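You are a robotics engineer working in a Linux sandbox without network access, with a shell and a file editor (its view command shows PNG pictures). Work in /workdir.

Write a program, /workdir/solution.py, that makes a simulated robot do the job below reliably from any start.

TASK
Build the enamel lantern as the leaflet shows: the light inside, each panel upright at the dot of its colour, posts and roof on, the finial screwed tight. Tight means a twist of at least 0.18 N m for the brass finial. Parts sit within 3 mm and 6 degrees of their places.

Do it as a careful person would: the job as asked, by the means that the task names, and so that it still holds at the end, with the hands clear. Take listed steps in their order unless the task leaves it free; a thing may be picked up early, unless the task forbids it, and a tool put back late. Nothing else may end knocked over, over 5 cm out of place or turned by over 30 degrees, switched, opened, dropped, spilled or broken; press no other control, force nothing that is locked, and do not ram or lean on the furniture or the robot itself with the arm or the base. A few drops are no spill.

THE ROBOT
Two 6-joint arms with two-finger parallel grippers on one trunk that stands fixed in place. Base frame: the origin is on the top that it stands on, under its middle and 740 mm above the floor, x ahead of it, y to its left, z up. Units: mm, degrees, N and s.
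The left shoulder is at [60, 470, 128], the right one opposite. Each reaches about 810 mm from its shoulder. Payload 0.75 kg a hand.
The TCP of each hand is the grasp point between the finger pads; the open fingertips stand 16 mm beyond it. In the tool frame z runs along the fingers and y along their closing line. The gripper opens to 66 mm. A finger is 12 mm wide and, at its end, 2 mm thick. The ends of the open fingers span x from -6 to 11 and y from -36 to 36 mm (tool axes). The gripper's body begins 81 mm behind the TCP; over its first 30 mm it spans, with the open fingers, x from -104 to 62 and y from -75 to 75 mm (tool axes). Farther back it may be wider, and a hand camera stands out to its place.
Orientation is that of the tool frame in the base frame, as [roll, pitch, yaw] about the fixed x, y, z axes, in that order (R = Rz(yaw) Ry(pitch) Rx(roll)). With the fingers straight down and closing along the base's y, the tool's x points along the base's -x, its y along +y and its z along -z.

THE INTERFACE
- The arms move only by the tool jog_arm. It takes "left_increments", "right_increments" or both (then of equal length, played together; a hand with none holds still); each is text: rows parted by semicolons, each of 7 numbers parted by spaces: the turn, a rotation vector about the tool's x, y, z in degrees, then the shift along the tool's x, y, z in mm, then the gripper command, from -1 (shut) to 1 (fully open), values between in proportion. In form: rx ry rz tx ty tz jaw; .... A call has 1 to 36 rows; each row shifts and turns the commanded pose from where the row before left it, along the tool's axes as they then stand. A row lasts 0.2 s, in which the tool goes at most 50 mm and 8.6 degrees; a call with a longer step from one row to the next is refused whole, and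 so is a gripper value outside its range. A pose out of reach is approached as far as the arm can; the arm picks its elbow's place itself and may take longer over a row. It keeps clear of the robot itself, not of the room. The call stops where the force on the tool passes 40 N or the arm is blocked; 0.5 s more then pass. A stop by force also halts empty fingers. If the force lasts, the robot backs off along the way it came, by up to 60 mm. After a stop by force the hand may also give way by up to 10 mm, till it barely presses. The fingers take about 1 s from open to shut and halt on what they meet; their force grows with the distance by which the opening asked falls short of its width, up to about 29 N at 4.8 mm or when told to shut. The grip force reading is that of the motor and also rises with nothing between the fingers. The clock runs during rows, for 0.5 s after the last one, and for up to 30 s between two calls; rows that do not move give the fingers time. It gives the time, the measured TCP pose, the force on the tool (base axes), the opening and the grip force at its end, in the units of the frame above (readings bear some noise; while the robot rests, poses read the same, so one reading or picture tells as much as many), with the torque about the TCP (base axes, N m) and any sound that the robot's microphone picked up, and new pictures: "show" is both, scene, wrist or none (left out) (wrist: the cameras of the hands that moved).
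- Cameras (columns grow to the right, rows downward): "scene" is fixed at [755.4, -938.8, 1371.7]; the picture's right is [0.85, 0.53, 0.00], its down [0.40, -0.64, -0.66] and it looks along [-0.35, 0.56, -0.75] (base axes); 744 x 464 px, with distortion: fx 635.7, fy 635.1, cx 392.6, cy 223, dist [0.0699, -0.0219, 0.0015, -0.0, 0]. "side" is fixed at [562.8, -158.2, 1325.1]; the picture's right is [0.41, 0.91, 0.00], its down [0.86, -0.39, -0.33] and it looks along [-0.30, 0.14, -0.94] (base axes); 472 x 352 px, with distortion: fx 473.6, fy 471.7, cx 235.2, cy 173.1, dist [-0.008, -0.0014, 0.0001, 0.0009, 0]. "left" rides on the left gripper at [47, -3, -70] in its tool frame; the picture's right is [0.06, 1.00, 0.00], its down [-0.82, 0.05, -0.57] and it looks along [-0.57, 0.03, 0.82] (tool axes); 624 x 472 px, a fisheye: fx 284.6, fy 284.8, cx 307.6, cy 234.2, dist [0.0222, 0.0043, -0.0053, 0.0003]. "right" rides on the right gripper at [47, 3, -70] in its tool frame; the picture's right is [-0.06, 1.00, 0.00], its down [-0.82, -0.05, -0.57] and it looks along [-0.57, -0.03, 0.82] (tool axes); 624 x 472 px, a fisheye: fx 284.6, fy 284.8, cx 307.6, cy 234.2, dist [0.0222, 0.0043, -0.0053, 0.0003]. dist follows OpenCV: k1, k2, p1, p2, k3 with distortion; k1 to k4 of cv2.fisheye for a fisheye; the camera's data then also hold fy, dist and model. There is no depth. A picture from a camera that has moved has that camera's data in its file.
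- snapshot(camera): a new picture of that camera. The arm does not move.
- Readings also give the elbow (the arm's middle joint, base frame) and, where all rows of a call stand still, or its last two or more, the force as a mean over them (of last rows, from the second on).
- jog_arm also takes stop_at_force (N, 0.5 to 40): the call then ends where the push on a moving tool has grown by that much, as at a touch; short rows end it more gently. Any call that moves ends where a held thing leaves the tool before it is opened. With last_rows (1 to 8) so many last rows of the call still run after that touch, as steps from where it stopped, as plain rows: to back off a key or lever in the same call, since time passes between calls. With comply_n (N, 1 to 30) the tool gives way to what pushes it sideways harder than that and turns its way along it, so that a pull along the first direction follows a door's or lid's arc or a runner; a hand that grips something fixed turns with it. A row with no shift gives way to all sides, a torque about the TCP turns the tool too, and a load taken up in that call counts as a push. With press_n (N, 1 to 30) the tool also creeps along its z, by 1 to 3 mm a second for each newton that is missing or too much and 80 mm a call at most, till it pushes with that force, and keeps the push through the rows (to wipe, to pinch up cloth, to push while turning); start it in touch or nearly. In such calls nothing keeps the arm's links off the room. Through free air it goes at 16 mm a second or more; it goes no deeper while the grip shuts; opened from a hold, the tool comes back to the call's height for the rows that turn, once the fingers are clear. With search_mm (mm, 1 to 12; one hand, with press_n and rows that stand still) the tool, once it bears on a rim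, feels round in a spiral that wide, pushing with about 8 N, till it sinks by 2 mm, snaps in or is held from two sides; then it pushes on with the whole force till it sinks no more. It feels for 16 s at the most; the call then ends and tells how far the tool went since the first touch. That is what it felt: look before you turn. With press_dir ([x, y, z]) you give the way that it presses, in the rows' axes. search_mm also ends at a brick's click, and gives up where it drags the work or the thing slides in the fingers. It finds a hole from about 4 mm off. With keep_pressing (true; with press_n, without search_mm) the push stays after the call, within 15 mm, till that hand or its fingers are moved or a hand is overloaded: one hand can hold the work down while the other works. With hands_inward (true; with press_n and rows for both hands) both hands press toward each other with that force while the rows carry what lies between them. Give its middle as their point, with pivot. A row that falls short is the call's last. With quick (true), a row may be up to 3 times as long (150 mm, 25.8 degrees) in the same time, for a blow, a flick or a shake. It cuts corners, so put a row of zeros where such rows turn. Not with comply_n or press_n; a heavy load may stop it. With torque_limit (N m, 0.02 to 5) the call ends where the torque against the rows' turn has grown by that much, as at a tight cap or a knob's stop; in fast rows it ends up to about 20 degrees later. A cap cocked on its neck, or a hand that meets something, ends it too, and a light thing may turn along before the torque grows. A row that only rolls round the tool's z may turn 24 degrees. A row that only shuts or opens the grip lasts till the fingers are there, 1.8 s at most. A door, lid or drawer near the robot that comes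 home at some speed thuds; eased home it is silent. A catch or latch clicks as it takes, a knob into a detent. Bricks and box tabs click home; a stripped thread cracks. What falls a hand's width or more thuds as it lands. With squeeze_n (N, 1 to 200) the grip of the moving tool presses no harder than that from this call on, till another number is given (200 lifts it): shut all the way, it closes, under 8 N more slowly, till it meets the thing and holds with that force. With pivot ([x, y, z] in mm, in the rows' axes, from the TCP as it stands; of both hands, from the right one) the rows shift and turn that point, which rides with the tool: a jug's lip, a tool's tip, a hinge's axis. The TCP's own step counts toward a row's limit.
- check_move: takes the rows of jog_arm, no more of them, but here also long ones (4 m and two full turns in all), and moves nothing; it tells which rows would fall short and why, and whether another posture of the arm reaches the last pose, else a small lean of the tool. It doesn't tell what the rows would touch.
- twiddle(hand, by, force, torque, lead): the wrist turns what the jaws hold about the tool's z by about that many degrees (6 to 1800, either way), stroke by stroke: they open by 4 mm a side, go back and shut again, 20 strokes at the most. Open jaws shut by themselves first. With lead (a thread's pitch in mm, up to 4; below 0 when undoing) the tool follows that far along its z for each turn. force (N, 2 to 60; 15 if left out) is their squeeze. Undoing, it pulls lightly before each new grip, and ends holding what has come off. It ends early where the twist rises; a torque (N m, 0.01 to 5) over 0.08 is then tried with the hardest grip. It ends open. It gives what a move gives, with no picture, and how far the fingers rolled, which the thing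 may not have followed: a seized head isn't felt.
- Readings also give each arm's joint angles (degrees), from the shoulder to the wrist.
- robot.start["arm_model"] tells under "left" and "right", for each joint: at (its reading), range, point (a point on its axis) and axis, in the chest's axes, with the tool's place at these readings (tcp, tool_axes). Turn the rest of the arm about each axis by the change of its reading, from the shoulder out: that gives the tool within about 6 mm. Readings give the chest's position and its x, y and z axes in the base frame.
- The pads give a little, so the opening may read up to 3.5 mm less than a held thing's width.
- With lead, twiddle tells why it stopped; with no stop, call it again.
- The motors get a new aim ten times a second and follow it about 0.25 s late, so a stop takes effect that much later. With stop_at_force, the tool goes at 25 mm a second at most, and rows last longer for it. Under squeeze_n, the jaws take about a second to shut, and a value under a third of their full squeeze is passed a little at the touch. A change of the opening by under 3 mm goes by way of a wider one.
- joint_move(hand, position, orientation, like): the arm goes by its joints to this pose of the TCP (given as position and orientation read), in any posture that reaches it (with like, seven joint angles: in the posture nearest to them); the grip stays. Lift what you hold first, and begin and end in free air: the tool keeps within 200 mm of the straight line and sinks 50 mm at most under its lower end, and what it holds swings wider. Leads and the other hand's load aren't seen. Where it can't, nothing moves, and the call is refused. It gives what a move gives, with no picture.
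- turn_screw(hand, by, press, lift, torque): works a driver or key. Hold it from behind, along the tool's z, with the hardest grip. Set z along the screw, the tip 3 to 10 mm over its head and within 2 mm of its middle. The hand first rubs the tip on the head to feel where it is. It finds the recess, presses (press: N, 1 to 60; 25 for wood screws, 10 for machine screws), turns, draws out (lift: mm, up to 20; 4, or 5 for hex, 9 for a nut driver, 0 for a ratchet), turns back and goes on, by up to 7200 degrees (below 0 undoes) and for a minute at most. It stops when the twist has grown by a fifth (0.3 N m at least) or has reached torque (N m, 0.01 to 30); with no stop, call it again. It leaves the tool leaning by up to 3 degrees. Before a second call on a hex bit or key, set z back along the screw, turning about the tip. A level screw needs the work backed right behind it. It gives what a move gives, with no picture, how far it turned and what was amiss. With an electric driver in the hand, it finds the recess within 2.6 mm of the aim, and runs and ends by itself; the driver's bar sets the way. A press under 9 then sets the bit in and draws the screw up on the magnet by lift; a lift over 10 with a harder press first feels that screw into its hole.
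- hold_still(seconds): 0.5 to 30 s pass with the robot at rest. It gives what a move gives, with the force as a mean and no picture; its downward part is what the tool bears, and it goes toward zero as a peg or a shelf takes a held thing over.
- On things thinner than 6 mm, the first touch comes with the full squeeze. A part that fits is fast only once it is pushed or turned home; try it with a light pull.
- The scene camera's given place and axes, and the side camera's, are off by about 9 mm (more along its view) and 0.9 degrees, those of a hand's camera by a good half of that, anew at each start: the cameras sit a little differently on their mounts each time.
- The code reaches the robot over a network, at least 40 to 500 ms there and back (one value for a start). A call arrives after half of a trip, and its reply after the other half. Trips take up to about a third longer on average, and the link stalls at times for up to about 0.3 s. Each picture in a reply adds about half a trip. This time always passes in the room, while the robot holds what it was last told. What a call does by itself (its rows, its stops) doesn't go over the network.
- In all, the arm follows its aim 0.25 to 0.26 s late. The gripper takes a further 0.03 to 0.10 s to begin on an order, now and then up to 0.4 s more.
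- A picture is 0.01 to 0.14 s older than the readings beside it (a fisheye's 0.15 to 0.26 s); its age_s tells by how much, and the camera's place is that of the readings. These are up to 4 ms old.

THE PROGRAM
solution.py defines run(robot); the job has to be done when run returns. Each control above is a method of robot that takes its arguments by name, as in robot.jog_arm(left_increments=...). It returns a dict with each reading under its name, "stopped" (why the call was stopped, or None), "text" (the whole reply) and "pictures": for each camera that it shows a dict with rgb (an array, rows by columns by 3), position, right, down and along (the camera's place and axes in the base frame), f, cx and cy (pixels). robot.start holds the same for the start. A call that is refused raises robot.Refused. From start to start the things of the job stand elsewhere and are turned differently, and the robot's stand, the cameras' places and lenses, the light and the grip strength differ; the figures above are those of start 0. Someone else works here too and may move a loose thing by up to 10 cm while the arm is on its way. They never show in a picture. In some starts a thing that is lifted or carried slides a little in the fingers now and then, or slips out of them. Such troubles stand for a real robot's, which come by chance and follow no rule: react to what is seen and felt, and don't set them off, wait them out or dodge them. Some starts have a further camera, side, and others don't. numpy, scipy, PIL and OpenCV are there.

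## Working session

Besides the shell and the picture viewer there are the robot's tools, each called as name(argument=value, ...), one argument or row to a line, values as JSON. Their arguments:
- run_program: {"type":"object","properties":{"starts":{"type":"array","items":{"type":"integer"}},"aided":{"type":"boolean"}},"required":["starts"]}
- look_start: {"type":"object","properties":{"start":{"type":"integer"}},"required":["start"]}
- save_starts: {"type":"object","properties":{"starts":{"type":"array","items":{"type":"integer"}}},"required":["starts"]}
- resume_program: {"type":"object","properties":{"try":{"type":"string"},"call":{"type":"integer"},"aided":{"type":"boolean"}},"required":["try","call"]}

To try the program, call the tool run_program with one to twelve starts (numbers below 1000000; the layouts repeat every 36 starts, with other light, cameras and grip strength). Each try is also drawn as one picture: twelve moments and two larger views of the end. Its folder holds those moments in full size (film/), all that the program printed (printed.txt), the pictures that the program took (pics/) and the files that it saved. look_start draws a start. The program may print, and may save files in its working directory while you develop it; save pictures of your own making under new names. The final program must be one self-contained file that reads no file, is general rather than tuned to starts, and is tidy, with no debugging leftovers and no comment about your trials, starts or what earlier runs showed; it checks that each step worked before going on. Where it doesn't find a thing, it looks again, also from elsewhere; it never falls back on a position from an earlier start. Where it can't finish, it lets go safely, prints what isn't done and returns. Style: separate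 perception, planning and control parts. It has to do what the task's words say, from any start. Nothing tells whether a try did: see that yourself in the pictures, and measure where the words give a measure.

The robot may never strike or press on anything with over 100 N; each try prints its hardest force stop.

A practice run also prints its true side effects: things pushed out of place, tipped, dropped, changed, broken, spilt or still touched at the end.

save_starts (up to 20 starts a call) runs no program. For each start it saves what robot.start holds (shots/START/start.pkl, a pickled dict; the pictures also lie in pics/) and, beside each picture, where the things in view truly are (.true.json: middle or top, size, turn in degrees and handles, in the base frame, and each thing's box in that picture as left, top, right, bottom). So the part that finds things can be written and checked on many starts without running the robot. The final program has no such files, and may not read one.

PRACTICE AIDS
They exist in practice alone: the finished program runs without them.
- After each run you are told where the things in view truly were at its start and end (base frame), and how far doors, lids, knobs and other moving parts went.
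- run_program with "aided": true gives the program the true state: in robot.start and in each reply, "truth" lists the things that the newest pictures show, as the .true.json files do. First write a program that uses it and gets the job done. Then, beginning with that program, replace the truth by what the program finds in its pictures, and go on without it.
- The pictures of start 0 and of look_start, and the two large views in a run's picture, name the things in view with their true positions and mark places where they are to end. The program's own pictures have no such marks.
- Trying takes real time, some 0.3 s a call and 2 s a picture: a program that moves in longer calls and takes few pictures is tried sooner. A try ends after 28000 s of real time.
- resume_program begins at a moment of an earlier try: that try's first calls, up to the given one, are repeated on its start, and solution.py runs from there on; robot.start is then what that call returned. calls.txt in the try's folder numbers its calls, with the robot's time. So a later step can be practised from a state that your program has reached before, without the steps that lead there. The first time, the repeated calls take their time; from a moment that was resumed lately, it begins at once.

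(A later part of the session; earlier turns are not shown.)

run_program(
  starts=[192,193,194,195,196,197,198,199,200,201,202,203],
)

```text
start 192: the program ran to its end; ended at 1331 s after 347 calls; force stops 0; side effects: none; picture: runs/051_start192/film.png
truly, at the start (base frame, mm): lantern base middle [265.0, 9.0, 94.0], turned 135.0 degrees; blue crane panel middle [201.0, -270.0, 67.0], turned 90.0 degrees; teal pine panel middle [127.0, -180.0, 67.0], turned 90.0 degrees; yellow blossom panel middle [51.0, -270.0, 67.0], turned 90.0 degrees; blue crane panel middle [52.0, -180.0, 67.0], turned 90.0 degrees; teal pine panel middle [202.0, -180.0, 67.0], turned 90.0 degrees; yellow blossom panel middle [126.0, -270.0, 67.0], turned 90.0 degrees; red lantern post middle [95.0, 195.0, 63.0], turned 90.0 degrees; red lantern post middle [95.0, 255.0, 63.0], turned 90.0 degrees; red lantern post middle [95.0, 315.0, 63.0], turned 90.0 degrees; red lantern post middle [40.0, 195.0, 63.0], turned 90.0 degrees; red lantern post middle [40.0, 255.0, 63.0], turned 90.0 degrees; red lantern post middle [40.0, 315.0, 63.0], turned 90.0 degrees; cream ring light middle [262.0, -373.0, 19.0], turned -132.0 degrees; green lantern roof middle [235.0, 260.0, 34.0], turned -155.0 degrees; brass finial middle [263.0, -170.0, 30.0], turned -31.0 degrees
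truly, at the end (base frame, mm): lantern base middle [173.0, 8.0, 94.0], turned 138.0 degrees; blue crane panel middle [229.0, -5.0, 75.0], turned 78.0 degrees; teal pine panel middle [135.0, -35.0, 75.0], turned 138.0 degrees; yellow blossom panel middle [191.0, -47.0, 75.0], turned -162.0 degrees; blue crane panel middle [117.0, 20.0, 75.0], turned 78.0 degrees; teal pine panel middle [212.0, 50.0, 75.0], turned -42.0 degrees; yellow blossom panel middle [155.0, 62.0, 75.0], turned -162.0 degrees; red lantern post middle [159.0, -57.0, 82.0], turned 64.0 degrees; red lantern post middle [111.0, -12.0, 83.0], turned 153.0 degrees; red lantern post middle [124.0, 52.0, 82.0], turned 154.0 degrees; red lantern post middle [222.0, -36.0, 83.0], turned 139.0 degrees; red lantern post middle [236.0, 28.0, 82.0], turned -147.0 degrees; red lantern post middle [187.0, 73.0, 82.0], turned -57.0 degrees; cream ring light middle [173.0, 9.0, 37.0], turned 173.0 degrees; green lantern roof middle [174.0, 7.0, 151.0], turned -162.0 degrees; brass finial middle [173.0, 8.0, 194.0], turned -28.0 degrees
Trying again: the left arm is held back.
The lantern is built; its finial took a twist of 0.38 N m.

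start 193: the program ran to its end; ended at 1252 s after 346 calls; force stops 0; side effects: none; picture: runs/051_start193/film.png
truly, at the start (base frame, mm): lantern base middle [241.0, -7.0, 94.0], turned 94.0 degrees; blue crane panel middle [216.0, -276.0, 67.0], turned 88.0 degrees; teal pine panel middle [144.0, -183.0, 67.0], turned 88.0 degrees; yellow blossom panel middle [66.0, -271.0, 67.0], turned 88.0 degrees; blue crane panel middle [69.0, -181.0, 67.0], turned 88.0 degrees; teal pine panel middle [219.0, -186.0, 67.0], turned 88.0 degrees; yellow blossom panel middle [141.0, -273.0, 67.0], turned 88.0 degrees; red lantern post middle [95.0, 195.0, 63.0], turned 90.0 degrees; red lantern post middle [95.0, 255.0, 63.0], turned 90.0 degrees; red lantern post middle [95.0, 315.0, 63.0], turned 90.0 degrees; red lantern post middle [40.0, 195.0, 63.0], turned 90.0 degrees; red lantern post middle [40.0, 255.0, 63.0], turned 90.0 degrees; red lantern post middle [40.0, 315.0, 63.0], turned 90.0 degrees; cream ring light middle [267.0, -318.0, 29.0], turned 3.0 degrees; green lantern roof middle [220.0, 255.0, 34.0], turned 90.0 degrees; brass finial middle [260.0, -155.0, 30.0], turned -144.0 degrees
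truly, at the end (base frame, mm): lantern base middle [240.0, -8.0, 94.0], turned 89.0 degrees; blue crane panel middle [214.0, 43.0, 75.0], turned -151.0 degrees; teal pine panel middle [183.0, -7.0, 75.0], turned -91.0 degrees; yellow blossom panel middle [211.0, -57.0, 75.0], turned -31.0 degrees; blue crane panel middle [267.0, -58.0, 75.0], turned 29.0 degrees; teal pine panel middle [297.0, -9.0, 75.0], turned 89.0 degrees; yellow blossom panel middle [270.0, 42.0, 75.0], turned 149.0 degrees; red lantern post middle [239.0, -74.0, 82.0], turned 56.0 degrees; red lantern post middle [182.0, -40.0, 83.0], turned 14.0 degrees; red lantern post middle [184.0, 26.0, 82.0], turned 168.0 degrees; red lantern post middle [297.0, -42.0, 83.0], turned -162.0 degrees; red lantern post middle [298.0, 24.0, 82.0], turned -137.0 degrees; red lantern post middle [242.0, 58.0, 82.0], turned -79.0 degrees; cream ring light middle [240.0, -7.0, 37.0], turned -39.0 degrees; green lantern roof middle [239.0, -8.0, 151.0], turned -152.0 degrees; brass finial middle [240.0, -8.0, 194.0], turned -90.0 degrees
The lantern is built; its finial took a twist of 0.34 N m.

start 194: the program ran to its end; ended at 1295 s after 337 calls; force stops 0; side effects: none; picture: runs/051_start194/film.png
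truly, at the start (base frame, mm): lantern base middle [262.0, -8.0, 94.0], turned -50.0 degrees; blue crane panel middle [200.0, -280.0, 67.0], turned 90.0 degrees; teal pine panel middle [125.0, -190.0, 67.0], turned 90.0 degrees; yellow blossom panel middle [50.0, -280.0, 67.0], turned 90.0 degrees; blue crane panel middle [50.0, -190.0, 67.0], turned 90.0 degrees; teal pine panel middle [200.0, -190.0, 67.0], turned 90.0 degrees; yellow blossom panel middle [125.0, -280.0, 67.0], turned 90.0 degrees; red lantern post middle [95.0, 195.0, 63.0], turned 90.0 degrees; red lantern post middle [95.0, 255.0, 63.0], turned 90.0 degrees; red lantern post middle [95.0, 315.0, 63.0], turned 90.0 degrees; red lantern post middle [40.0, 195.0, 63.0], turned 90.0 degrees; red lantern post middle [40.0, 255.0, 63.0], turned 90.0 degrees; red lantern post middle [40.0, 315.0, 63.0], turned 90.0 degrees; cream ring light middle [333.0, -273.0, 19.0], turned 101.0 degrees; green lantern roof middle [220.0, 255.0, 34.0], turned 90.0 degrees; brass finial middle [307.0, -205.0, 30.0], turned -98.0 degrees
truly, at the end (base frame, mm): lantern base middle [169.0, -23.0, 94.0], turned -51.0 degrees; blue crane panel middle [116.0, -4.0, 75.0], turned 69.0 degrees; teal pine panel middle [125.0, -60.0, 75.0], turned 129.0 degrees; yellow blossom panel middle [178.0, -80.0, 75.0], turned 9.0 degrees; blue crane panel middle [223.0, -43.0, 75.0], turned 70.0 degrees; teal pine panel middle [213.0, 13.0, 75.0], turned 129.0 degrees; yellow blossom panel middle [159.0, 33.0, 75.0], turned -170.0 degrees; red lantern post middle [234.0, -13.0, 83.0], turned 144.0 degrees; red lantern post middle [146.0, -85.0, 82.0], turned -140.0 degrees; red lantern post middle [104.0, -34.0, 83.0],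 turned -171.0 degrees; red lantern post middle [211.0, -75.0, 83.0], turned 159.0 degrees; red lantern post middle [193.0, 38.0, 83.0], turned -66.0 degrees; red lantern post middle [128.0, 28.0, 83.0], turned 174.0 degrees; cream ring light middle [169.0, -24.0, 37.0], turned 70.0 degrees; green lantern roof middle [169.0, -24.0, 151.0], turned 69.0 degrees; brass finial middle [169.0, -23.0, 194.0], turned -77.0 degrees
Trying again: the right camera does not show the base clearly.
The lantern is built; its finial took a twist of 0.29 N m.

start 195: the program ran to its end; ended at 1475 s after 379 calls; force stops 0; side effects: none; picture: runs/051_start195/film.png
truly, at the start (base frame, mm): lantern base middle [222.0, 0.0, 94.0], turned 109.0 degrees; blue crane panel middle [200.0, -280.0, 67.0], turned 90.0 degrees; teal pine panel middle [125.0, -190.0, 67.0], turned 90.0 degrees; yellow blossom panel middle [50.0, -280.0, 67.0], turned 90.0 degrees; blue crane panel middle [50.0, -190.0, 67.0], turned 90.0 degrees; teal pine panel middle [200.0, -190.0, 67.0], turned 90.0 degrees; yellow blossom panel middle [125.0, -280.0, 67.0], turned 90.0 degrees; red lantern post middle [95.0, 195.0, 63.0], turned 90.0 degrees; red lantern post middle [95.0, 255.0, 63.0], turned 90.0 degrees; red lantern post middle [95.0, 315.0, 63.0], turned 90.0 degrees; red lantern post middle [40.0, 195.0, 63.0], turned 90.0 degrees; red lantern post middle [40.0, 255.0, 63.0], turned 90.0 degrees; red lantern post middle [40.0, 315.0, 63.0], turned 90.0 degrees; cream ring light middle [303.0, -351.0, 19.0], turned 165.0 degrees; green lantern roof middle [257.0, 245.0, 34.0], turned 23.0 degrees; brass finial middle [346.0, -173.0, 20.0], turned 179.0 degrees
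truly, at the end (base frame, mm): lantern base middle [222.0, 0.0, 94.0], turned 108.0 degrees; blue crane panel middle [178.0, 38.0, 75.0], turned -132.0 degrees; teal pine panel middle [168.0, -18.0, 75.0], turned 108.0 degrees; yellow blossom panel middle [211.0, -56.0, 75.0], turned -12.0 degrees; blue crane panel middle [264.0, -38.0, 75.0], turned 48.0 degrees; teal pine panel middle [276.0, 17.0, 75.0], turned 108.0 degrees; yellow blossom panel middle [234.0, 56.0, 75.0], turned 168.0 degrees; red lantern post middle [286.0, -13.0, 83.0], turned -11.0 degrees; red lantern post middle [178.0, -50.0, 83.0], turned 33.0 degrees; red lantern post middle [157.0, 13.0, 83.0], turned -177.0 degrees; red lantern post middle [242.0, -62.0, 83.0], turned -100.0 degrees; red lantern post middle [265.0, 49.0, 83.0], turned -116.0 degrees; red lantern post middle [201.0, 63.0, 83.0], turned -117.0 degrees; cream ring light middle [222.0, 1.0, 37.0], turned 46.0 degrees; green lantern roof middle [222.0, -1.0, 151.0], turned 168.0 degrees; brass finial middle [222.0, 0.0, 194.0], turned 166.0 degrees
The lantern is built; its finial took a twist of 0.27 N m.

start 196: the program ran to its end; ended at 816 s after 209 calls; force stops 0; side effects: none; picture: runs/051_start196/film.png
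truly, at the start (base frame, mm): lantern base middle [236.0, 10.0, 94.0], turned -26.0 degrees; blue crane panel middle [207.0, -269.0, 67.0], turned 89.0 degrees; teal pine panel middle [133.0, -178.0, 67.0], turned 89.0 degrees; yellow blossom panel middle [57.0, -267.0, 67.0], turned 89.0 degrees; blue crane panel middle [58.0, -177.0, 67.0], turned 89.0 degrees; teal pine panel middle [208.0, -179.0, 67.0], turned 89.0 degrees; yellow blossom panel middle [132.0, -268.0, 67.0], turned 89.0 degrees; red lantern post middle [95.0, 195.0, 63.0], turned 90.0 degrees; red lantern post middle [95.0, 255.0, 63.0], turned 90.0 degrees; red lantern post middle [95.0, 315.0, 63.0], turned 90.0 degrees; red lantern post middle [40.0, 195.0, 63.0], turned 90.0 degrees; red lantern post middle [40.0, 255.0, 63.0], turned 90.0 degrees; red lantern post middle [40.0, 315.0, 63.0], turned 90.0 degrees; cream ring light middle [256.0, -350.0, 19.0], turned 178.0 degrees; green lantern roof middle [220.0, 255.0, 34.0], turned 90.0 degrees; brass finial middle [259.0, -141.0, 30.0], turned -87.0 degrees
truly, at the end (base frame, mm): lantern base middle [164.0, 36.0, 94.0], turned -27.0 degrees; blue crane panel middle [207.0, -269.0, 67.0], turned 89.0 degrees; teal pine panel middle [133.0, -178.0, 67.0], turned 89.0 degrees; yellow blossom panel middle [57.0, -267.0, 67.0], turned 89.0 degrees; blue crane panel middle [58.0, -177.0, 67.0], turned 89.0 degrees; teal pine panel middle [208.0, -179.0, 67.0], turned 89.0 degrees; yellow blossom panel middle [132.0, -268.0, 67.0], turned 89.0 degrees; red lantern post middle [95.0, 195.0, 63.0], turned 90.0 degrees; red lantern post middle [95.0, 255.0, 63.0], turned 90.0 degrees; red lantern post middle [95.0, 315.0, 63.0], turned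 90.0 degrees; red lantern post middle [40.0, 195.0, 63.0], turned 90.0 degrees; red lantern post middle [40.0, 255.0, 63.0], turned 90.0 degrees; red lantern post middle [40.0, 315.0, 63.0], turned 90.0 degrees; cream ring light middle [164.0, 36.0, 37.0], turned -7.0 degrees; green lantern roof middle [220.0, 255.0, 34.0], turned 90.0 degrees; brass finial middle [259.0, -141.0, 30.0], turned -87.0 degrees
Trying again: the views of the base do not agree.
Trying again: the light does not sit in its place.
Trying again: a light is nowhere to be seen.
Trying again: a light is nowhere to be seen.
Trying again: a light is nowhere to be seen.
The lantern is not finished: a light is nowhere to be seen.  Not done: fitting a light, fitting a teal panel, fitting a yellow panel, fitting a blue panel, fitting a blue panel, fitting a yellow panel, fitting a teal panel, fitting a post, fitting a post, fitting a post, fitting a post, fitting a post, fitting a post, fitting a roof, fitting a finial, tightening the finial.

start 197: the program ran to its end; ended at 1556 s after 398 calls; force stops 0; side effects: none; picture: runs/051_start197/film.png
truly, at the start (base frame, mm): lantern base middle [168.0, 2.0, 94.0], turned 97.0 degrees; blue crane panel middle [209.0, -275.0, 67.0], turned 87.0 degrees; teal pine panel middle [138.0, -182.0, 67.0], turned 87.0 degrees; yellow blossom panel middle [59.0, -268.0, 67.0], turned 87.0 degrees; blue crane panel middle [63.0, -178.0, 67.0], turned 87.0 degrees; teal pine panel middle [213.0, -186.0, 67.0], turned 87.0 degrees; yellow blossom panel middle [134.0, -272.0, 67.0], turned 87.0 degrees; red lantern post middle [95.0, 195.0, 63.0], turned 90.0 degrees; red lantern post middle [95.0, 255.0, 63.0], turned 90.0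 degrees; red lantern post middle [95.0, 315.0, 63.0], turned 90.0 degrees; red lantern post middle [40.0, 195.0, 63.0], turned 90.0 degrees; red lantern post middle [40.0, 255.0, 63.0], turned 90.0 degrees; red lantern post middle [40.0, 315.0, 63.0], turned 90.0 degrees; cream ring light middle [298.0, -344.0, 24.0], turned -128.0 degrees; green lantern roof middle [232.0, 237.0, 34.0], turned -93.0 degrees; brass finial middle [310.0, -169.0, 30.0], turned 11.0 degrees
truly, at the end (base frame, mm): lantern base middle [243.0, 26.0, 94.0], turned 97.0 degrees; blue crane panel middle [208.0, 72.0, 75.0], turned -143.0 degrees; teal pine panel middle [187.0, 19.0, 75.0], turned -83.0 degrees; yellow blossom panel middle [221.0, -26.0, 75.0], turned -23.0 degrees; blue crane panel middle [277.0, -20.0, 75.0], turned 37.0 degrees; teal pine panel middle [300.0, 32.0, 75.0], turned 96.0 degrees; yellow blossom panel middle [266.0, 79.0, 75.0], turned 157.0 degrees; red lantern post middle [304.0, 0.0, 83.0], turned -24.0 degrees; red lantern post middle [190.0, -13.0, 82.0], turned -144.0 degrees; red lantern post middle [182.0, 53.0, 82.0], turned -173.0 degrees; red lantern post middle [250.0, -39.0, 82.0], turned -99.0 degrees; red lantern post middle [296.0, 66.0, 82.0], turned -99.0 degrees; red lantern post middle [235.0, 92.0, 83.0], turned -129.0 degrees; cream ring light middle [243.0, 27.0, 37.0], turned 26.0 degrees; green lantern roof middle [243.0, 26.0, 151.0], turned 36.0 degrees; brass finial middle [243.0, 26.0, 194.0], turned 97.0 degrees
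The lantern is built; its finial took a twist of 0.27 N m.

start 198: the program ran to its end; ended at 1284 s after 357 calls; force stops 0; side effects: none; picture: runs/051_start198/film.png
truly, at the start (base frame, mm): lantern base middle [171.0, -16.0, 94.0], turned 81.0 degrees; blue crane panel middle [200.0, -280.0, 67.0], turned 90.0 degrees; teal pine panel middle [125.0, -190.0, 67.0], turned 90.0 degrees; yellow blossom panel middle [50.0, -280.0, 67.0], turned 90.0 degrees; blue crane panel middle [50.0, -190.0, 67.0], turned 90.0 degrees; teal pine panel middle [200.0, -190.0, 67.0], turned 90.0 degrees; yellow blossom panel middle [125.0, -280.0, 67.0], turned 90.0 degrees; red lantern post middle [95.0, 195.0, 63.0], turned 90.0 degrees; red lantern post middle [95.0, 255.0, 63.0], turned 90.0 degrees; red lantern post middle [95.0, 315.0, 63.0], turned 90.0 degrees; red lantern post middle [40.0, 195.0, 63.0], turned 90.0 degrees; red lantern post middle [40.0, 255.0, 63.0], turned 90.0 degrees; red lantern post middle [40.0, 315.0, 63.0], turned 90.0 degrees; cream ring light middle [252.0, -301.0, 29.0], turned -107.0 degrees; green lantern roof middle [220.0, 255.0, 34.0], turned 90.0 degrees; brass finial middle [285.0, -212.0, 30.0], turned 14.0 degrees
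truly, at the end (base frame, mm): lantern base middle [171.0, -15.0, 94.0], turned 81.0 degrees; blue crane panel middle [150.0, 38.0, 75.0], turned -159.0 degrees; teal pine panel middle [115.0, -6.0, 75.0], turned 81.0 degrees; yellow blossom panel middle [136.0, -60.0, 75.0], turned -39.0 degrees; blue crane panel middle [193.0, -68.0, 75.0], turned 22.0 degrees; teal pine panel middle [228.0, -24.0, 75.0], turned 81.0 degrees; yellow blossom panel middle [207.0, 29.0, 75.0], turned 141.0 degrees; red lantern post middle [161.0, -81.0, 82.0], turned 51.0 degrees; red lantern post middle [110.0, -39.0, 83.0], turned -22.0 degrees; red lantern post middle [120.0, 26.0, 82.0], turned 157.0 degrees; red lantern post middle [223.0, -57.0, 83.0], turned 141.0 degrees; red lantern post middle [233.0, 9.0, 82.0], turned -144.0 degrees; red lantern post middle [182.0, 50.0, 82.0], turned -54.0 degrees; green lantern roof middle [171.0, -16.0, 151.0], turned -159.0 degrees; brass finial middle [171.0, -15.0, 194.0], turned 0.0 degrees; post peg board middle [160.0, 255.0, 13.0], turned 90.0 degrees
The lantern is built; its finial took a twist of 0.32 N m.

start 199: the program ran to its end; ended at 1511 s after 369 calls; force stops 0; side effects: none; picture: runs/051_start199/film.png
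truly, at the start (base frame, mm): lantern base middle [166.0, 27.0, 94.0], turned 96.0 degrees; blue crane panel middle [207.0, -267.0, 67.0], turned 87.0 degrees; teal pine panel middle [137.0, -173.0, 67.0], turned 87.0 degrees; yellow blossom panel middle [58.0, -259.0, 67.0], turned 87.0 degrees; blue crane panel middle [62.0, -169.0, 67.0], turned 87.0 degrees; teal pine panel middle [212.0, -177.0, 67.0], turned 87.0 degrees; yellow blossom panel middle [132.0, -263.0, 67.0], turned 87.0 degrees; red lantern post middle [95.0, 195.0, 63.0], turned 90.0 degrees; red lantern post middle [95.0, 255.0, 63.0], turned 90.0 degrees; red lantern post middle [95.0, 315.0, 63.0], turned 90.0 degrees; red lantern post middle [40.0, 195.0, 63.0], turned 90.0 degrees; red lantern post middle [40.0, 255.0, 63.0], turned 90.0 degrees; red lantern post middle [40.0, 315.0, 63.0], turned 90.0 degrees; cream ring light middle [247.0, -265.0, 29.0], turned 95.0 degrees; green lantern roof middle [220.0, 255.0, 34.0], turned 90.0 degrees; brass finial middle [297.0, -99.0, 14.0], turned -170.0 degrees
truly, at the end (base frame, mm): lantern base middle [166.0, 27.0, 94.0], turned 95.0 degrees; blue crane panel middle [133.0, 73.0, 75.0], turned -145.0 degrees; teal pine panel middle [110.0, 22.0, 75.0], turned 95.0 degrees; yellow blossom panel middle [143.0, -25.0, 75.0], turned -25.0 degrees; blue crane panel middle [199.0, -20.0, 75.0], turned 35.0 degrees; teal pine panel middle [224.0, 33.0, 75.0], turned 95.0 degrees; yellow blossom panel middle [191.0, 79.0, 75.0], turned 155.0 degrees; red lantern post middle [172.0, -39.0, 83.0], turned 80.0 degrees; red lantern post middle [112.0, -12.0, 83.0], turned 4.0 degrees; red lantern post middle [106.0, 54.0, 83.0], turned 170.0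 degrees; red lantern post middle [226.0, -1.0, 82.0], turned 154.0 degrees; red lantern post middle [220.0, 65.0, 82.0], turned -131.0 degrees; red lantern post middle [160.0, 93.0, 83.0], turned -130.0 degrees; cream ring light middle [166.0, 27.0, 37.0], turned 68.0 degrees; green lantern roof middle [167.0, 26.0, 151.0], turned 94.0 degrees; brass finial middle [166.0, 27.0, 194.0], turned 110.0 degrees
Trying again: the right arm stopped in row 8 (right hand): the held thing left the tool; the commanded pose is now the measured one.
The lantern is built; its finial took a twist of 0.36 N m.

start 200: the program ran to its end; ended at 1470 s after 400 calls; force stops 0; side effects: none; picture: runs/051_start200/film.png
truly, at the start (base frame, mm): lantern base middle [228.0, -21.0, 94.0], turned 172.0 degrees; blue crane panel middle [201.0, -274.0, 67.0], turned 88.0 degrees; teal pine panel middle [129.0, -182.0, 67.0], turned 88.0 degrees; yellow blossom panel middle [51.0, -269.0, 67.0], turned 88.0 degrees; blue crane panel middle [54.0, -179.0, 67.0], turned 88.0 degrees; teal pine panel middle [204.0, -184.0, 67.0], turned 88.0 degrees; yellow blossom panel middle [126.0, -272.0, 67.0], turned 88.0 degrees; red lantern post middle [95.0, 195.0, 63.0], turned 90.0 degrees; red lantern post middle [95.0, 255.0, 63.0], turned 90.0 degrees; red lantern post middle [95.0, 315.0, 63.0], turned 90.0 degrees; red lantern post middle [40.0, 195.0, 63.0], turned 90.0 degrees; red lantern post middle [40.0, 255.0, 63.0], turned 90.0 degrees; red lantern post middle [40.0, 315.0, 63.0], turned 90.0 degrees; cream ring light middle [321.0, -340.0, 19.0], turned -38.0 degrees; green lantern roof middle [220.0, 255.0, 34.0], turned 90.0 degrees; brass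 finial middle [248.0, -149.0, 30.0], turned 162.0 degrees
truly, at the end (base frame, mm): lantern base middle [228.0, -21.0, 94.0], turned 171.0 degrees; blue crane panel middle [281.0, 0.0, 75.0], turned 111.0 degrees; teal pine panel middle [220.0, -78.0, 75.0], turned 171.0 degrees; yellow blossom panel middle [272.0, -57.0, 75.0], turned 51.0 degrees; blue crane panel middle [175.0, -42.0, 75.0], turned -68.0 degrees; teal pine panel middle [237.0, 35.0, 75.0], turned 171.0 degrees; yellow blossom panel middle [183.0, 14.0, 75.0], turned -128.0 degrees; red lantern post middle [187.0, -72.0, 83.0], turned 36.0 degrees; red lantern post middle [164.0, -11.0, 82.0], turned -174.0 degrees; red lantern post middle [205.0, 40.0, 83.0], turned -114.0 degrees; cream ring light middle [228.0, -22.0, 37.0], turned -121.0 degrees; green lantern roof middle [229.0, -21.0, 151.0], turned -69.0 degrees; brass finial middle [228.0, -21.0, 194.0], turned -120.0 degrees; post peg board middle [160.0, 255.0, 13.0], turned 90.0 degrees; panel rack board middle [168.0, -228.0, 12.0], turned 88.0 degrees
Trying again: the roof is not where it was.
The lantern is built; its finial took a twist of 0.29 N m.

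start 201: the program ran to its end; ended at 1262 s after 339 calls; force stops 0; side effects: none; picture: runs/051_start201/film.png
truly, at the start (base frame, mm): lantern base middle [161.0, -4.0, 94.0], turned 90.0 degrees; blue crane panel middle [217.0, -261.0, 67.0], turned 89.0 degrees; teal pine panel middle [143.0, -170.0, 67.0], turned 89.0 degrees; yellow blossom panel middle [67.0, -259.0, 67.0], turned 89.0 degrees; blue crane panel middle [68.0, -169.0, 67.0], turned 89.0 degrees; teal pine panel middle [218.0, -171.0, 67.0], turned 89.0 degrees; yellow blossom panel middle [142.0, -260.0, 67.0], turned 89.0 degrees; red lantern post middle [95.0, 195.0, 63.0], turned 90.0 degrees; red lantern post middle [95.0, 255.0, 63.0], turned 90.0 degrees; red lantern post middle [95.0, 315.0, 63.0], turned 90.0 degrees; red lantern post middle [40.0, 195.0, 63.0], turned 90.0 degrees; red lantern post middle [40.0, 255.0, 63.0], turned 90.0 degrees; red lantern post middle [40.0, 315.0, 63.0], turned 90.0 degrees; cream ring light middle [316.0, -327.0, 19.0], turned 104.0 degrees; green lantern roof middle [254.0, 271.0, 34.0], turned -91.0 degrees; brass finial middle [314.0, -132.0, 30.0], turned 156.0 degrees
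truly, at the end (base frame, mm): lantern base middle [161.0, -4.0, 94.0], turned 90.0 degrees; blue crane panel middle [133.0, 46.0, 75.0], turned -150.0 degrees; teal pine panel middle [103.0, -4.0, 75.0], turned 90.0 degrees; yellow blossom panel middle [132.0, -53.0, 75.0], turned 150.0 degrees; blue crane panel middle [190.0, -53.0, 75.0], turned -150.0 degrees; teal pine panel middle [218.0, -4.0, 75.0], turned 90.0 degrees; yellow blossom panel middle [190.0, 46.0, 75.0], turned 150.0 degrees; red lantern post middle [161.0, -70.0, 82.0], turned 43.0 degrees; red lantern post middle [104.0, -36.0, 82.0], turned -166.0 degrees; red lantern post middle [104.0, 29.0, 82.0], turned 164.0 degrees; red lantern post middle [217.0, -37.0, 83.0], turned 135.0 degrees; red lantern post middle [218.0, 29.0, 82.0], turned -105.0 degrees; red lantern post middle [161.0, 62.0, 83.0], turned -136.0 degrees; cream ring light middle [161.0, -3.0, 37.0], turned 86.0 degrees; green lantern roof middle [161.0, -3.0, 151.0], turned 29.0 degrees; brass finial middle [161.0, -4.0, 194.0], turned 153.0 degrees
The lantern is built; its finial took a twist of 0.36 N m.

start 202: the program ran to its end; ended at 1454 s after 370 calls; force stops 0; side effects: none; picture: runs/051_start202/film.png
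truly, at the start (base frame, mm): lantern base middle [247.0, 18.0, 94.0], turned -98.0 degrees; blue crane panel middle [200.0, -280.0, 67.0], turned 90.0 degrees; teal pine panel middle [125.0, -190.0, 67.0], turned 90.0 degrees; yellow blossom panel middle [50.0, -280.0, 67.0], turned 90.0 degrees; blue crane panel middle [50.0, -190.0, 67.0], turned 90.0 degrees; teal pine panel middle [200.0, -190.0, 67.0], turned 90.0 degrees; yellow blossom panel middle [125.0, -280.0, 67.0], turned 90.0 degrees; red lantern post middle [95.0, 195.0, 63.0], turned 90.0 degrees; red lantern post middle [95.0, 255.0, 63.0], turned 90.0 degrees; red lantern post middle [95.0, 315.0, 63.0], turned 90.0 degrees; red lantern post middle [40.0, 195.0, 63.0], turned 90.0 degrees; red lantern post middle [40.0, 255.0, 63.0], turned 90.0 degrees; red lantern post middle [40.0, 315.0, 63.0], turned 90.0 degrees; cream ring light middle [326.0, -276.0, 24.0], turned -76.0 degrees; green lantern roof middle [241.0, 280.0, 34.0], turned 17.0 degrees; brass finial middle [257.0, -124.0, 20.0], turned -111.0 degrees
truly, at the end (base frame, mm): lantern base middle [247.0, 19.0, 94.0], turned -99.0 degrees; blue crane panel middle [227.0, 72.0, 75.0], turned -159.0 degrees; teal pine panel middle [191.0, 27.0, 75.0], turned -99.0 degrees; yellow blossom panel middle [212.0, -26.0, 75.0], turned -39.0 degrees; blue crane panel middle [268.0, -34.0, 75.0], turned 21.0 degrees; teal pine panel middle [303.0, 10.0, 75.0], turned 81.0 degrees; yellow blossom panel middle [283.0, 62.0, 75.0], turned 141.0 degrees; red lantern post middle [298.0, -23.0, 83.0], turned -24.0 degrees; red lantern post middle [237.0, -47.0, 82.0], turned 51.0 degrees; red lantern post middle [185.0, -5.0, 83.0], turned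 -144.0 degrees; red lantern post middle [309.0, 42.0, 83.0], turned -159.0 degrees; red lantern post middle [258.0, 84.0, 82.0], turned -84.0 degrees; red lantern post middle [196.0, 60.0, 83.0], turned 171.0 degrees; green lantern roof middle [247.0, 18.0, 151.0], turned 81.0 degrees; brass finial middle [247.0, 19.0, 194.0], turned 20.0 degrees; post peg board middle [160.0, 255.0, 13.0], turned 90.0 degrees
The lantern is built; its finial took a twist of 0.31 N m.

start 203: the program ran to its end; ended at 1355 s after 323 calls; force stops 0; side effects: none; picture: runs/051_start203/film.png
truly, at the start (base frame, mm): lantern base middle [230.0, -2.0, 94.0], turned 63.0 degrees; blue crane panel middle [200.0, -280.0, 67.0], turned 90.0 degrees; teal pine panel middle [125.0, -190.0, 67.0], turned 90.0 degrees; yellow blossom panel middle [50.0, -280.0, 67.0], turned 90.0 degrees; blue crane panel middle [50.0, -190.0, 67.0], turned 90.0 degrees; teal pine panel middle [200.0, -190.0, 67.0], turned 90.0 degrees; yellow blossom panel middle [125.0, -280.0, 67.0], turned 90.0 degrees; red lantern post middle [95.0, 195.0, 63.0], turned 90.0 degrees; red lantern post middle [95.0, 255.0, 63.0], turned 90.0 degrees; red lantern post middle [95.0, 315.0, 63.0], turned 90.0 degrees; red lantern post middle [40.0, 195.0, 63.0], turned 90.0 degrees; red lantern post middle [40.0, 255.0, 63.0], turned 90.0 degrees; red lantern post middle [40.0, 315.0, 63.0], turned 90.0 degrees; cream ring light middle [288.0, -343.0, 24.0], turned 96.0 degrees; green lantern roof middle [258.0, 293.0, 34.0], turned 157.0 degrees; brass finial middle [292.0, -201.0, 30.0], turned -133.0 degrees
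truly, at the end (base frame, mm): lantern base middle [230.0, -4.0, 94.0], turned 62.0 degrees; blue crane panel middle [227.0, 54.0, 75.0], turned 2.0 degrees; teal pine panel middle [280.0, -31.0, 75.0], turned 62.0 degrees; yellow blossom panel middle [182.0, -34.0, 75.0], turned -58.0 degrees; blue crane panel middle [232.0, -61.0, 75.0], turned -177.0 degrees; teal pine panel middle [180.0, 23.0, 75.0], turned -118.0 degrees; yellow blossom panel middle [278.0, 27.0, 75.0], turned 122.0 degrees; red lantern post middle [264.0, -60.0, 83.0], turned -31.0 degrees; red lantern post middle [198.0, -62.0, 82.0], turned 47.0 degrees; red lantern post middle [164.0, -6.0, 82.0], turned -164.0 degrees; red lantern post middle [296.0, -2.0, 83.0], turned 180.0 degrees; red lantern post middle [261.0, 54.0, 83.0], turned -103.0 degrees; red lantern post middle [195.0, 52.0, 83.0], turned 150.0 degrees; cream ring light middle [229.0, -3.0, 37.0], turned -28.0 degrees; green lantern roof middle [230.0, -4.0, 151.0], turned 2.0 degrees; brass finial middle [230.0, -4.0, 194.0], turned -170.0 degrees
The lantern is built; its finial took a twist of 0.30 N m.
```

```bash
cd /workdir; ls runs/051_start196; ls runs/051_start196/pics | wc -l; head -c 6000 runs/051_start196/calls.txt | cut -c1-110 | head -80
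```

```text
calls.txt
film
film.png
pics
printed.txt
solution.py
358
1 4.1 s jog_arm
2 7.0 s jog_arm
3 10.4 s jog_arm
4 13.2 s jog_arm
5 18.6 s jog_arm
6 21.7 s jog_arm
7 24.5 s jog_arm
8 29.3 s jog_arm
9 32.2 s jog_arm
10 35.5 s jog_arm
11 38.9 s jog_arm
12 41.7 s jog_arm
13 45.7 s jog_arm
14 49.0 s jog_arm
15 53.3 s jog_arm
16 57.2 s jog_arm
17 63.7 s jog_arm
18 67.1 s jog_arm
19 70.1 s jog_arm
20 73.3 s jog_arm
21 78.7 s jog_arm
22 82.3 s jog_arm
23 85.1 s jog_arm
24 88.7 s jog_arm
25 92.1 s jog_arm
26 96.2 s jog_arm
27 104.1 s jog_arm
28 108.4 s jog_arm
29 112.1 s jog_arm
30 114.9 s jog_arm
31 117.7 s jog_arm
32 120.5 s jog_arm
33 123.9 s jog_arm
34 129.0 s jog_arm
35 131.8 s jog_arm
36 136.0 s jog_arm
37 139.6 s jog_arm
38 143.0 s jog_arm
39 145.8 s jog_arm
40 149.0 s jog_arm
41 153.3 s jog_arm
42 158.1 s jog_arm
43 164.1 s jog_arm
44 167.6 s jog_arm
45 170.6 s jog_arm
46 173.6 s jog_arm
47 178.8 s jog_arm
48 182.2 s jog_arm
49 184.9 s jog_arm
50 188.9 s jog_arm
51 192.2 s jog_arm
52 195.6 s jog_arm
53 206.7 s jog_arm
54 209.7 s jog_arm
55 213.7 s jog_arm
56 217.1 s jog_arm
57 225.6 s jog_arm
58 229.5 s jog_arm
59 233.6 s jog_arm
60 237.5 s jog_arm
61 242.3 s jog_arm
62 244.2 s jog_arm
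63 247.2 s jog_arm
64 252.6 s jog_arm
65 258.9 s jog_arm
66 265.6 s jog_arm
67 268.1 s jog_arm
68 276.0 s jog_arm
69 278.7 s jog_arm
70 280.8 s jog_arm
71 283.9 s jog_arm
72 287.5 s jog_arm
73 292.1 s jog_arm
74 296.7 s jog_arm
75 300.4 s jog_arm
76 304.6 s jog_arm
77 309.1 s jog_arm
78 315.5 s jog_arm
79 320.3 s jog_arm
80 323.3 s jog_arm
```

View /workdir/runs/051_start196/film.png

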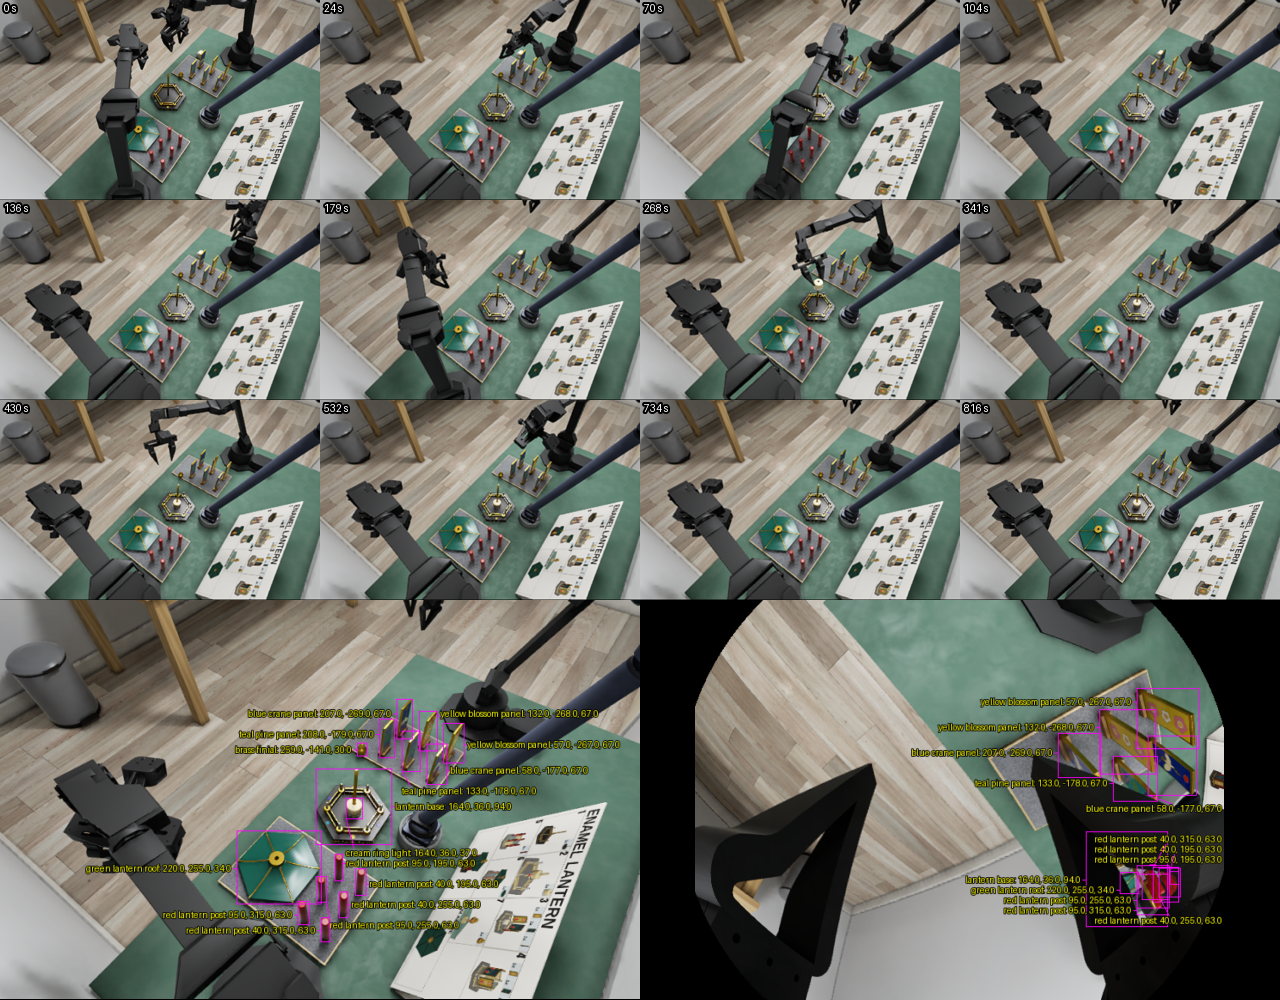

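```bash
cd /workdir; cat src/70_survey.py
```

```text
# ----------------------------------------------------------------------------------------------
# Control: looking round
# ----------------------------------------------------------------------------------------------

class Surveyor:
    """Takes the cameras round and keeps the world up to date with what they see."""
    HALVES = {"right": ((-60, -440), (360, 40)), "left": ((-60, -40), (360, 440))}
    KIT = ((ANY_PANEL, 6, "right"), (POST, 6, "left"), (ROOF, 1, "left"), (LIGHT, 1, "right"), (FINIAL, 1, "right"))

    def __init__(self, hands, world):
        self.hands, self.world = hands, world
        self.hand = hands["left"]  # the one at work; the other is out of its way
        self.overviews = {}

    def use(self, side):
        if self.hand.side != side:
            self.park()
            self.hand = self.hands[side]
        return self.hand

    def arms(self):
        """Both arms, the one at work first."""
        return sorted((hand.arm for hand in self.hands.values()), key=lambda arm: arm is not self.hand.arm)

    def park(self):
        self.hand.travel(self.hand.router(self.world), self.hand.arm.rest)

    def visit(self, postures):
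        hand, router = self.hand, self.hand.router(self.world)
        if not postures:
            raise Trouble(f"the {hand.side} camera finds no place to look from")
        return [hand.travel(router, joints, look=True) for joints in tour(hand.joints, postures)]

    def look_round(self, target, distance, count, **angles):
        """Views of a point from so many sides."""
        self.hand.spread()
        return self.visit(viewpoints(self.hand.router(self.world), self.hand.joints, target, distance, count, **angles))

    def look_over(self, side, xs=(110, 240)):
        """Takes new views of this half of the table."""
        hand = self.use(side)
        hand.spread()
        router = Router(hand.arm, [TABLE, *FIXTURES, World.UNSEEN], FULL_OPENING)
        self.overviews[side] = self.visit([joints for x in xs for joints in viewpoints(
            router, hand.joints, np.array([x, -245.0 * hand.arm.sign, 50]), 330, 3, leans=(-20, 0, 20))])

    def glimpse_base(self):
        """Finds the bare base roughly: the view that shows it, and its pose there."""
        for target in np.array([(230, 0, 20), (170, 60, 20), (280, -60, 20), (170, -60, 20), (280, 60, 20)], float):
            view, = self.look_round(target, 330, 1, leans=(0, 15))
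            fit = spot_base(view, target, 150)
            if fit:
                return view, fit.pose
        raise Trouble("the base is nowhere to be seen")

    def sight_base(self, side):
        """Looks at the bare base from several sides, which also shows where the camera sits on the
        hand.  Returns the views that show the base, each with its fit."""
        hand = self.use(side)
        first, pose = self.glimpse_base()
        options = [first.joints] + look_options(hand.router(self.world), np.r_[pose[:2, 3], 20], 325)
        views = [first] + self.visit(spread_out(options, np.array(options) * [3, 1, 1, 1.5, 1, 0.5], 6)[1:])
        if not calibrate_mount(hand.arm, views):
            raise Trouble(f"the {side} camera does not show its fingers clearly")
        found = [(view, fit) for view in views if (fit := spot_base(view, pose[:3, 3], 70))]
        if len(found) < 4:
            raise Trouble(f"the {side} camera does not show the base clearly")
        return found

    def calibrate(self):
        """Finds the errors of both arms, the base and its dots, and takes the first overviews."""
        found = []
        for side in self.hands:
            found += self.sight_base(side)
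            self.look_over(side)
        views, fits = zip(*found)
        arms = [hand.arm for hand in self.hands.values()]
        pose, errors = calibrate_arms(arms, views, fits)
        log('cal', errors, twist(pose))
        if any(np.median([error for error, view in zip(errors, views) if view.arm is arm]) > 8 for arm in arms):
            raise Trouble("the views of the base do not agree")
        self.world.set_base(pose)
        self.world.dots = deal_colours(self.dot_shares(views))
        for view in itertools.chain(*self.overviews.values()):
            view.refresh()

    def dot_shares(self, views):
        pose = self.world.base_pose
        blockers = [BASE.rod.moved(pose), *self.world.thing_solids()]
        return np.array([colour_shares(carry(pose, BASE.dot(k)), Z, views, blockers) for k in range(6)])

    def seek(self, part, count, side, stances):
        """The poses of so many parts that are not yet accounted for.  Looks on this side first, and
        takes more overviews, from other places, where those at hand do not do."""
        poses, sides = [], sorted(self.hands, key=lambda other: other != side)
        for xs, side in itertools.product(((110, 240), (170, 290)), sides):
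            if xs != (110, 240) or side not in self.overviews:
                self.look_over(side, xs)
            known = self.world.solids() + [solid.moved(pose) for pose in poses for solid in part.solids]
            poses += find_parts(part, count - len(poses), self.overviews[side], stances, *self.HALVES[side], known)
            if len(poses) == count:
                return poses
        raise Trouble(f"a {part.name} is nowhere to be seen")

    def take_stock(self):
        world = self.world
        world.things = []
        for part, count, side in self.KIT:
            world.things += [Thing(part, pose) for pose in self.seek(part, count, side, part.rests())]
        views, panels = [*itertools.chain(*self.overviews.values())], world.loose(ANY_PANEL)
        shares = [colour_shares(carry(panel.pose, panel.part.enamel), panel.pose[:3, 0], views, world.solids(panel))
                  for panel in panels]
        for panel, colour in zip(panels, deal_colours(shares)):
            panel.part = PANELS[colour]
        world.clutter = [thing.part.holder.moved(thing.pose) for thing in world.things if thing.part.holder]
        world.spots = plain_spots(views, world.solids())
        log('stock', world.dots, *[f"\n   {t} {t.middle} {t.pose[:3, 2]}" for t in world.things])

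    def nearer_side(self, point):
        """The side whose arm is nearer to the point, with a bias for the one at work."""
        return min(self.arms(), key=lambda arm: norm(arm.shoulder - point) + 60 * (arm is not self.hand.arm)).side

    def inspect(self, thing, span):
        """Looks from near by and from three sides for a thing that may lie any way round."""
        part, middle = thing.part, thing.middle
        self.use(self.nearer_side(middle))
        views = self.look_round(middle, 145 + 2 * part.solids[0].half.max(), 3, leans=(-25, 0, 20), rolls=(-25, 0, 25))
        pose = find_stance(part, middle, span, views, self.world.solids(thing))
        if pose is not None:
            thing.pose, thing.lost = pose, False
        log('inspect', thing, pose is not None, thing.middle, thing.pose[:3, 2])

    def locate(self, thing):
        """Finds a thing near where it was last seen, else anywhere on the table."""
        thing.lost = True
        self.inspect(thing, 45)
        if thing.lost:
            self.overviews = {}
            part = thing.part
            thing.pose, = self.seek(part, 1, self.nearer_side(thing.middle), part.rests(fallen=True))
            self.inspect(thing, 30)
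        if thing.lost:
            raise Trouble(f"the {thing} cannot be made out")

    def see_base(self, view):
        """Finds the base anew, so that it is known as this hand sees it here."""
        world, load = self.world, self.hand.thing
        if load is not None and load.part is LIGHT:  # it hides the rod, which is what shows the tilt
            guess, spread = world.base_pose, (0.05, 0.05, 1, 3, 3, 2)
        else:
            guess, spread = world.anchor, (0.4, 0.4, 0.5, 2, 2, 1)
        fit = fit_edges(BASE, guess, [view], spread, (9, *WIDE), world.thing_solids())
        note('base', view, BASE, fit.pose)
        log('  base', fit.share, fit.support, fit.sought, twist(inv(world.base_pose) @ fit.pose))
        if fit.confirms:
            world.set_base(fit.pose, plainly=fit.support > 90)
        return fit

    def see_roof(self, view, roof):
        fit = fit_edges(ROOF, roof.pose, [view], [0.5, 0.5, 2, 3, 3, 2], (9, *WIDE), self.world.thing_solids(roof))
        note('roof', view, ROOF, fit.pose)
        log('  roof', fit.share, fit.support, fit.sought, twist(inv(roof.pose) @ fit.pose))
        return fit

    def see_lantern(self, view):
        """Finds the lantern anew from above: by its base, or by its roof once that is on.  Where too
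        little of it shows, it is taken to be where it was."""
        world, roof = self.world, self.world.roof
        fit = self.see_roof(view, roof) if roof else self.see_base(view)
        if fit.refutes:
            raise Trouble("the lantern is not where it was")
        if roof and fit.confirms:
            turned = bearing((inv(roof.pose) @ fit.pose)[:3, 0])
            world.set_base(shifted(world.base_pose @ spun(turned), fit.pose[:3, 3] - roof.pose[:3, 3]))
            world.set_seat(roof, fit.pose)

    def find_lantern(self):
        """Finds the lantern again where it may have been pushed."""
        world, hand, roof = self.world, self.hand, self.world.roof
        shape, pose = (ROOF, roof.pose) if roof else (BASE, world.base_pose)
        riders = [] if roof else world.riders()
        for distance in (300, 350):
            views = self.look_round(pose[:3, 3] + 40 * Z, distance, 2, leans=(-30, -15, 0),
                                    asides=(-32, 32) if hand.thing else (0,))
            for view in reversed(views):
                load = [solid.moved(view.tool @ hand.held) for solid in hand.thing.part.solids] if hand.thing else []
                found = find_pushed(shape, pose, view, riders, load)
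                log('find lantern', None if found is None else twist(inv(pose) @ found))
                if found is not None:
                    world.set_base(found @ inv(pose) @ world.base_pose)
                    return None if roof else self.turn_by_dots(views)
        raise Trouble("the base is nowhere to be seen")

    def turn_by_dots(self, views):
        """Gives the base, which looks the same every 60 degrees, the turn that its dots show."""
        world, shares = self.world, self.dot_shares(views)
        columns = [ENAMELS.index(colour) for colour in world.dots]
        sixths = max(range(-2, 4), key=lambda k: np.roll(shares, -k, 0)[range(6), columns].sum() - 0.3 * abs(k))
        world.set_base(world.base_pose @ spun(60 * sixths))

    def look_sides(self):
        """Views of the lantern's sides.  Once posts hide its far side, both cameras go round."""
        for arm in self.arms()[:2 if self.world.fitted(Post) else 1]:
            self.use(arm.side)
            middle = carry(self.world.base_pose, 85 * Z)
            yield from self.look_round(middle, 250, 3, leans=(-35, -20), rolls=(-10, 0, 10))

    def lean_scores(self, view):
        world = self.world
        return np.array([lean_scores(panel.part, panel.pose, view, world.solids(panel))
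                         for panel in world.fitted(Panel)]).reshape(-1, len(LEANS))

    def audit(self):
        """Looks the open lantern over and returns the panels that lean.  Parts that are gone count as lost."""
        world, leans, reds = self.world, 0, 0
        panels, posts = world.fitted(Panel), world.fitted(Post)
        for view in self.look_sides():
            if self.see_base(view).confirms:
                leans += self.lean_scores(view)
                reds += np.array([presence(POST, post.pose, view, world.solids(post)) for post in posts])
        if not np.any(leans):
            raise Trouble("the lantern is not where it was")
        log('leans', [(int(bearing(p.pose[:3, 3] - world.base_pose[:3, 3]) % 360), float(LEANS[s.argmax()] * np.sign(p.seat[:3, 0] @ p.seat[:3, 3])), round(float(s.max()), 1)) for p, s in zip(panels, leans)], 'reds', reds.T)
        gone = [post for post, (red, shown) in zip(posts, reds) if shown > 0.5 and red < 0.25 * shown]
        gone += [panel for panel, scores in zip(panels, leans) if scores.max() < 0.6]
        for thing in gone:
            thing.seat, thing.lost = None, True
        if gone:
            raise Trouble(f"a {gone[0]} is gone from the lantern")
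        return [panel for panel, scores in zip(panels, leans) if abs(LEANS[scores.argmax()]) > 1.4]

    def audit_roofed(self):
        """Finds how the roof sits, and returns the panels that plainly lean under it."""
        world, roof, leans, shifts = self.world, self.world.roof, 0, []
        roof.seat = spun(bearing(roof.seat[:3, 0])) @ frame(position=ROOF.SEAT * Z)
        for view in self.look_sides():
            lantern = Roofed(world.riders())
            fit = fit_edges(lantern, levelled(world.base_pose), [view], [0.4, 0.4, 2, 3, 3, 2], (9, *WIDE))
            if fit.confirms:
                world.set_base(fit.pose)
                leans += self.lean_scores(view)
                shifts += roof_shift(view, world.base_pose, roof.seat, world.thing_solids())
        if not shifts:
            raise Trouble("the lantern is not where it was")
        world.set_seat(roof, roof.pose @ motion(np.median(shifts, 0)))
        margins = leans[:, np.abs(LEANS) > 3].max(1) - leans[:, np.abs(LEANS) < 2].max(1)
        log('roofed', margins, len(shifts), twist(roof.seat) - [0, 0, 0, 0, 0, ROOF.SEAT], wrapped(bearing(roof.seat[:3, 0]), 60))
        return [panel for panel, margin in zip(world.fitted(Panel), margins) if margin > 0.4]
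```

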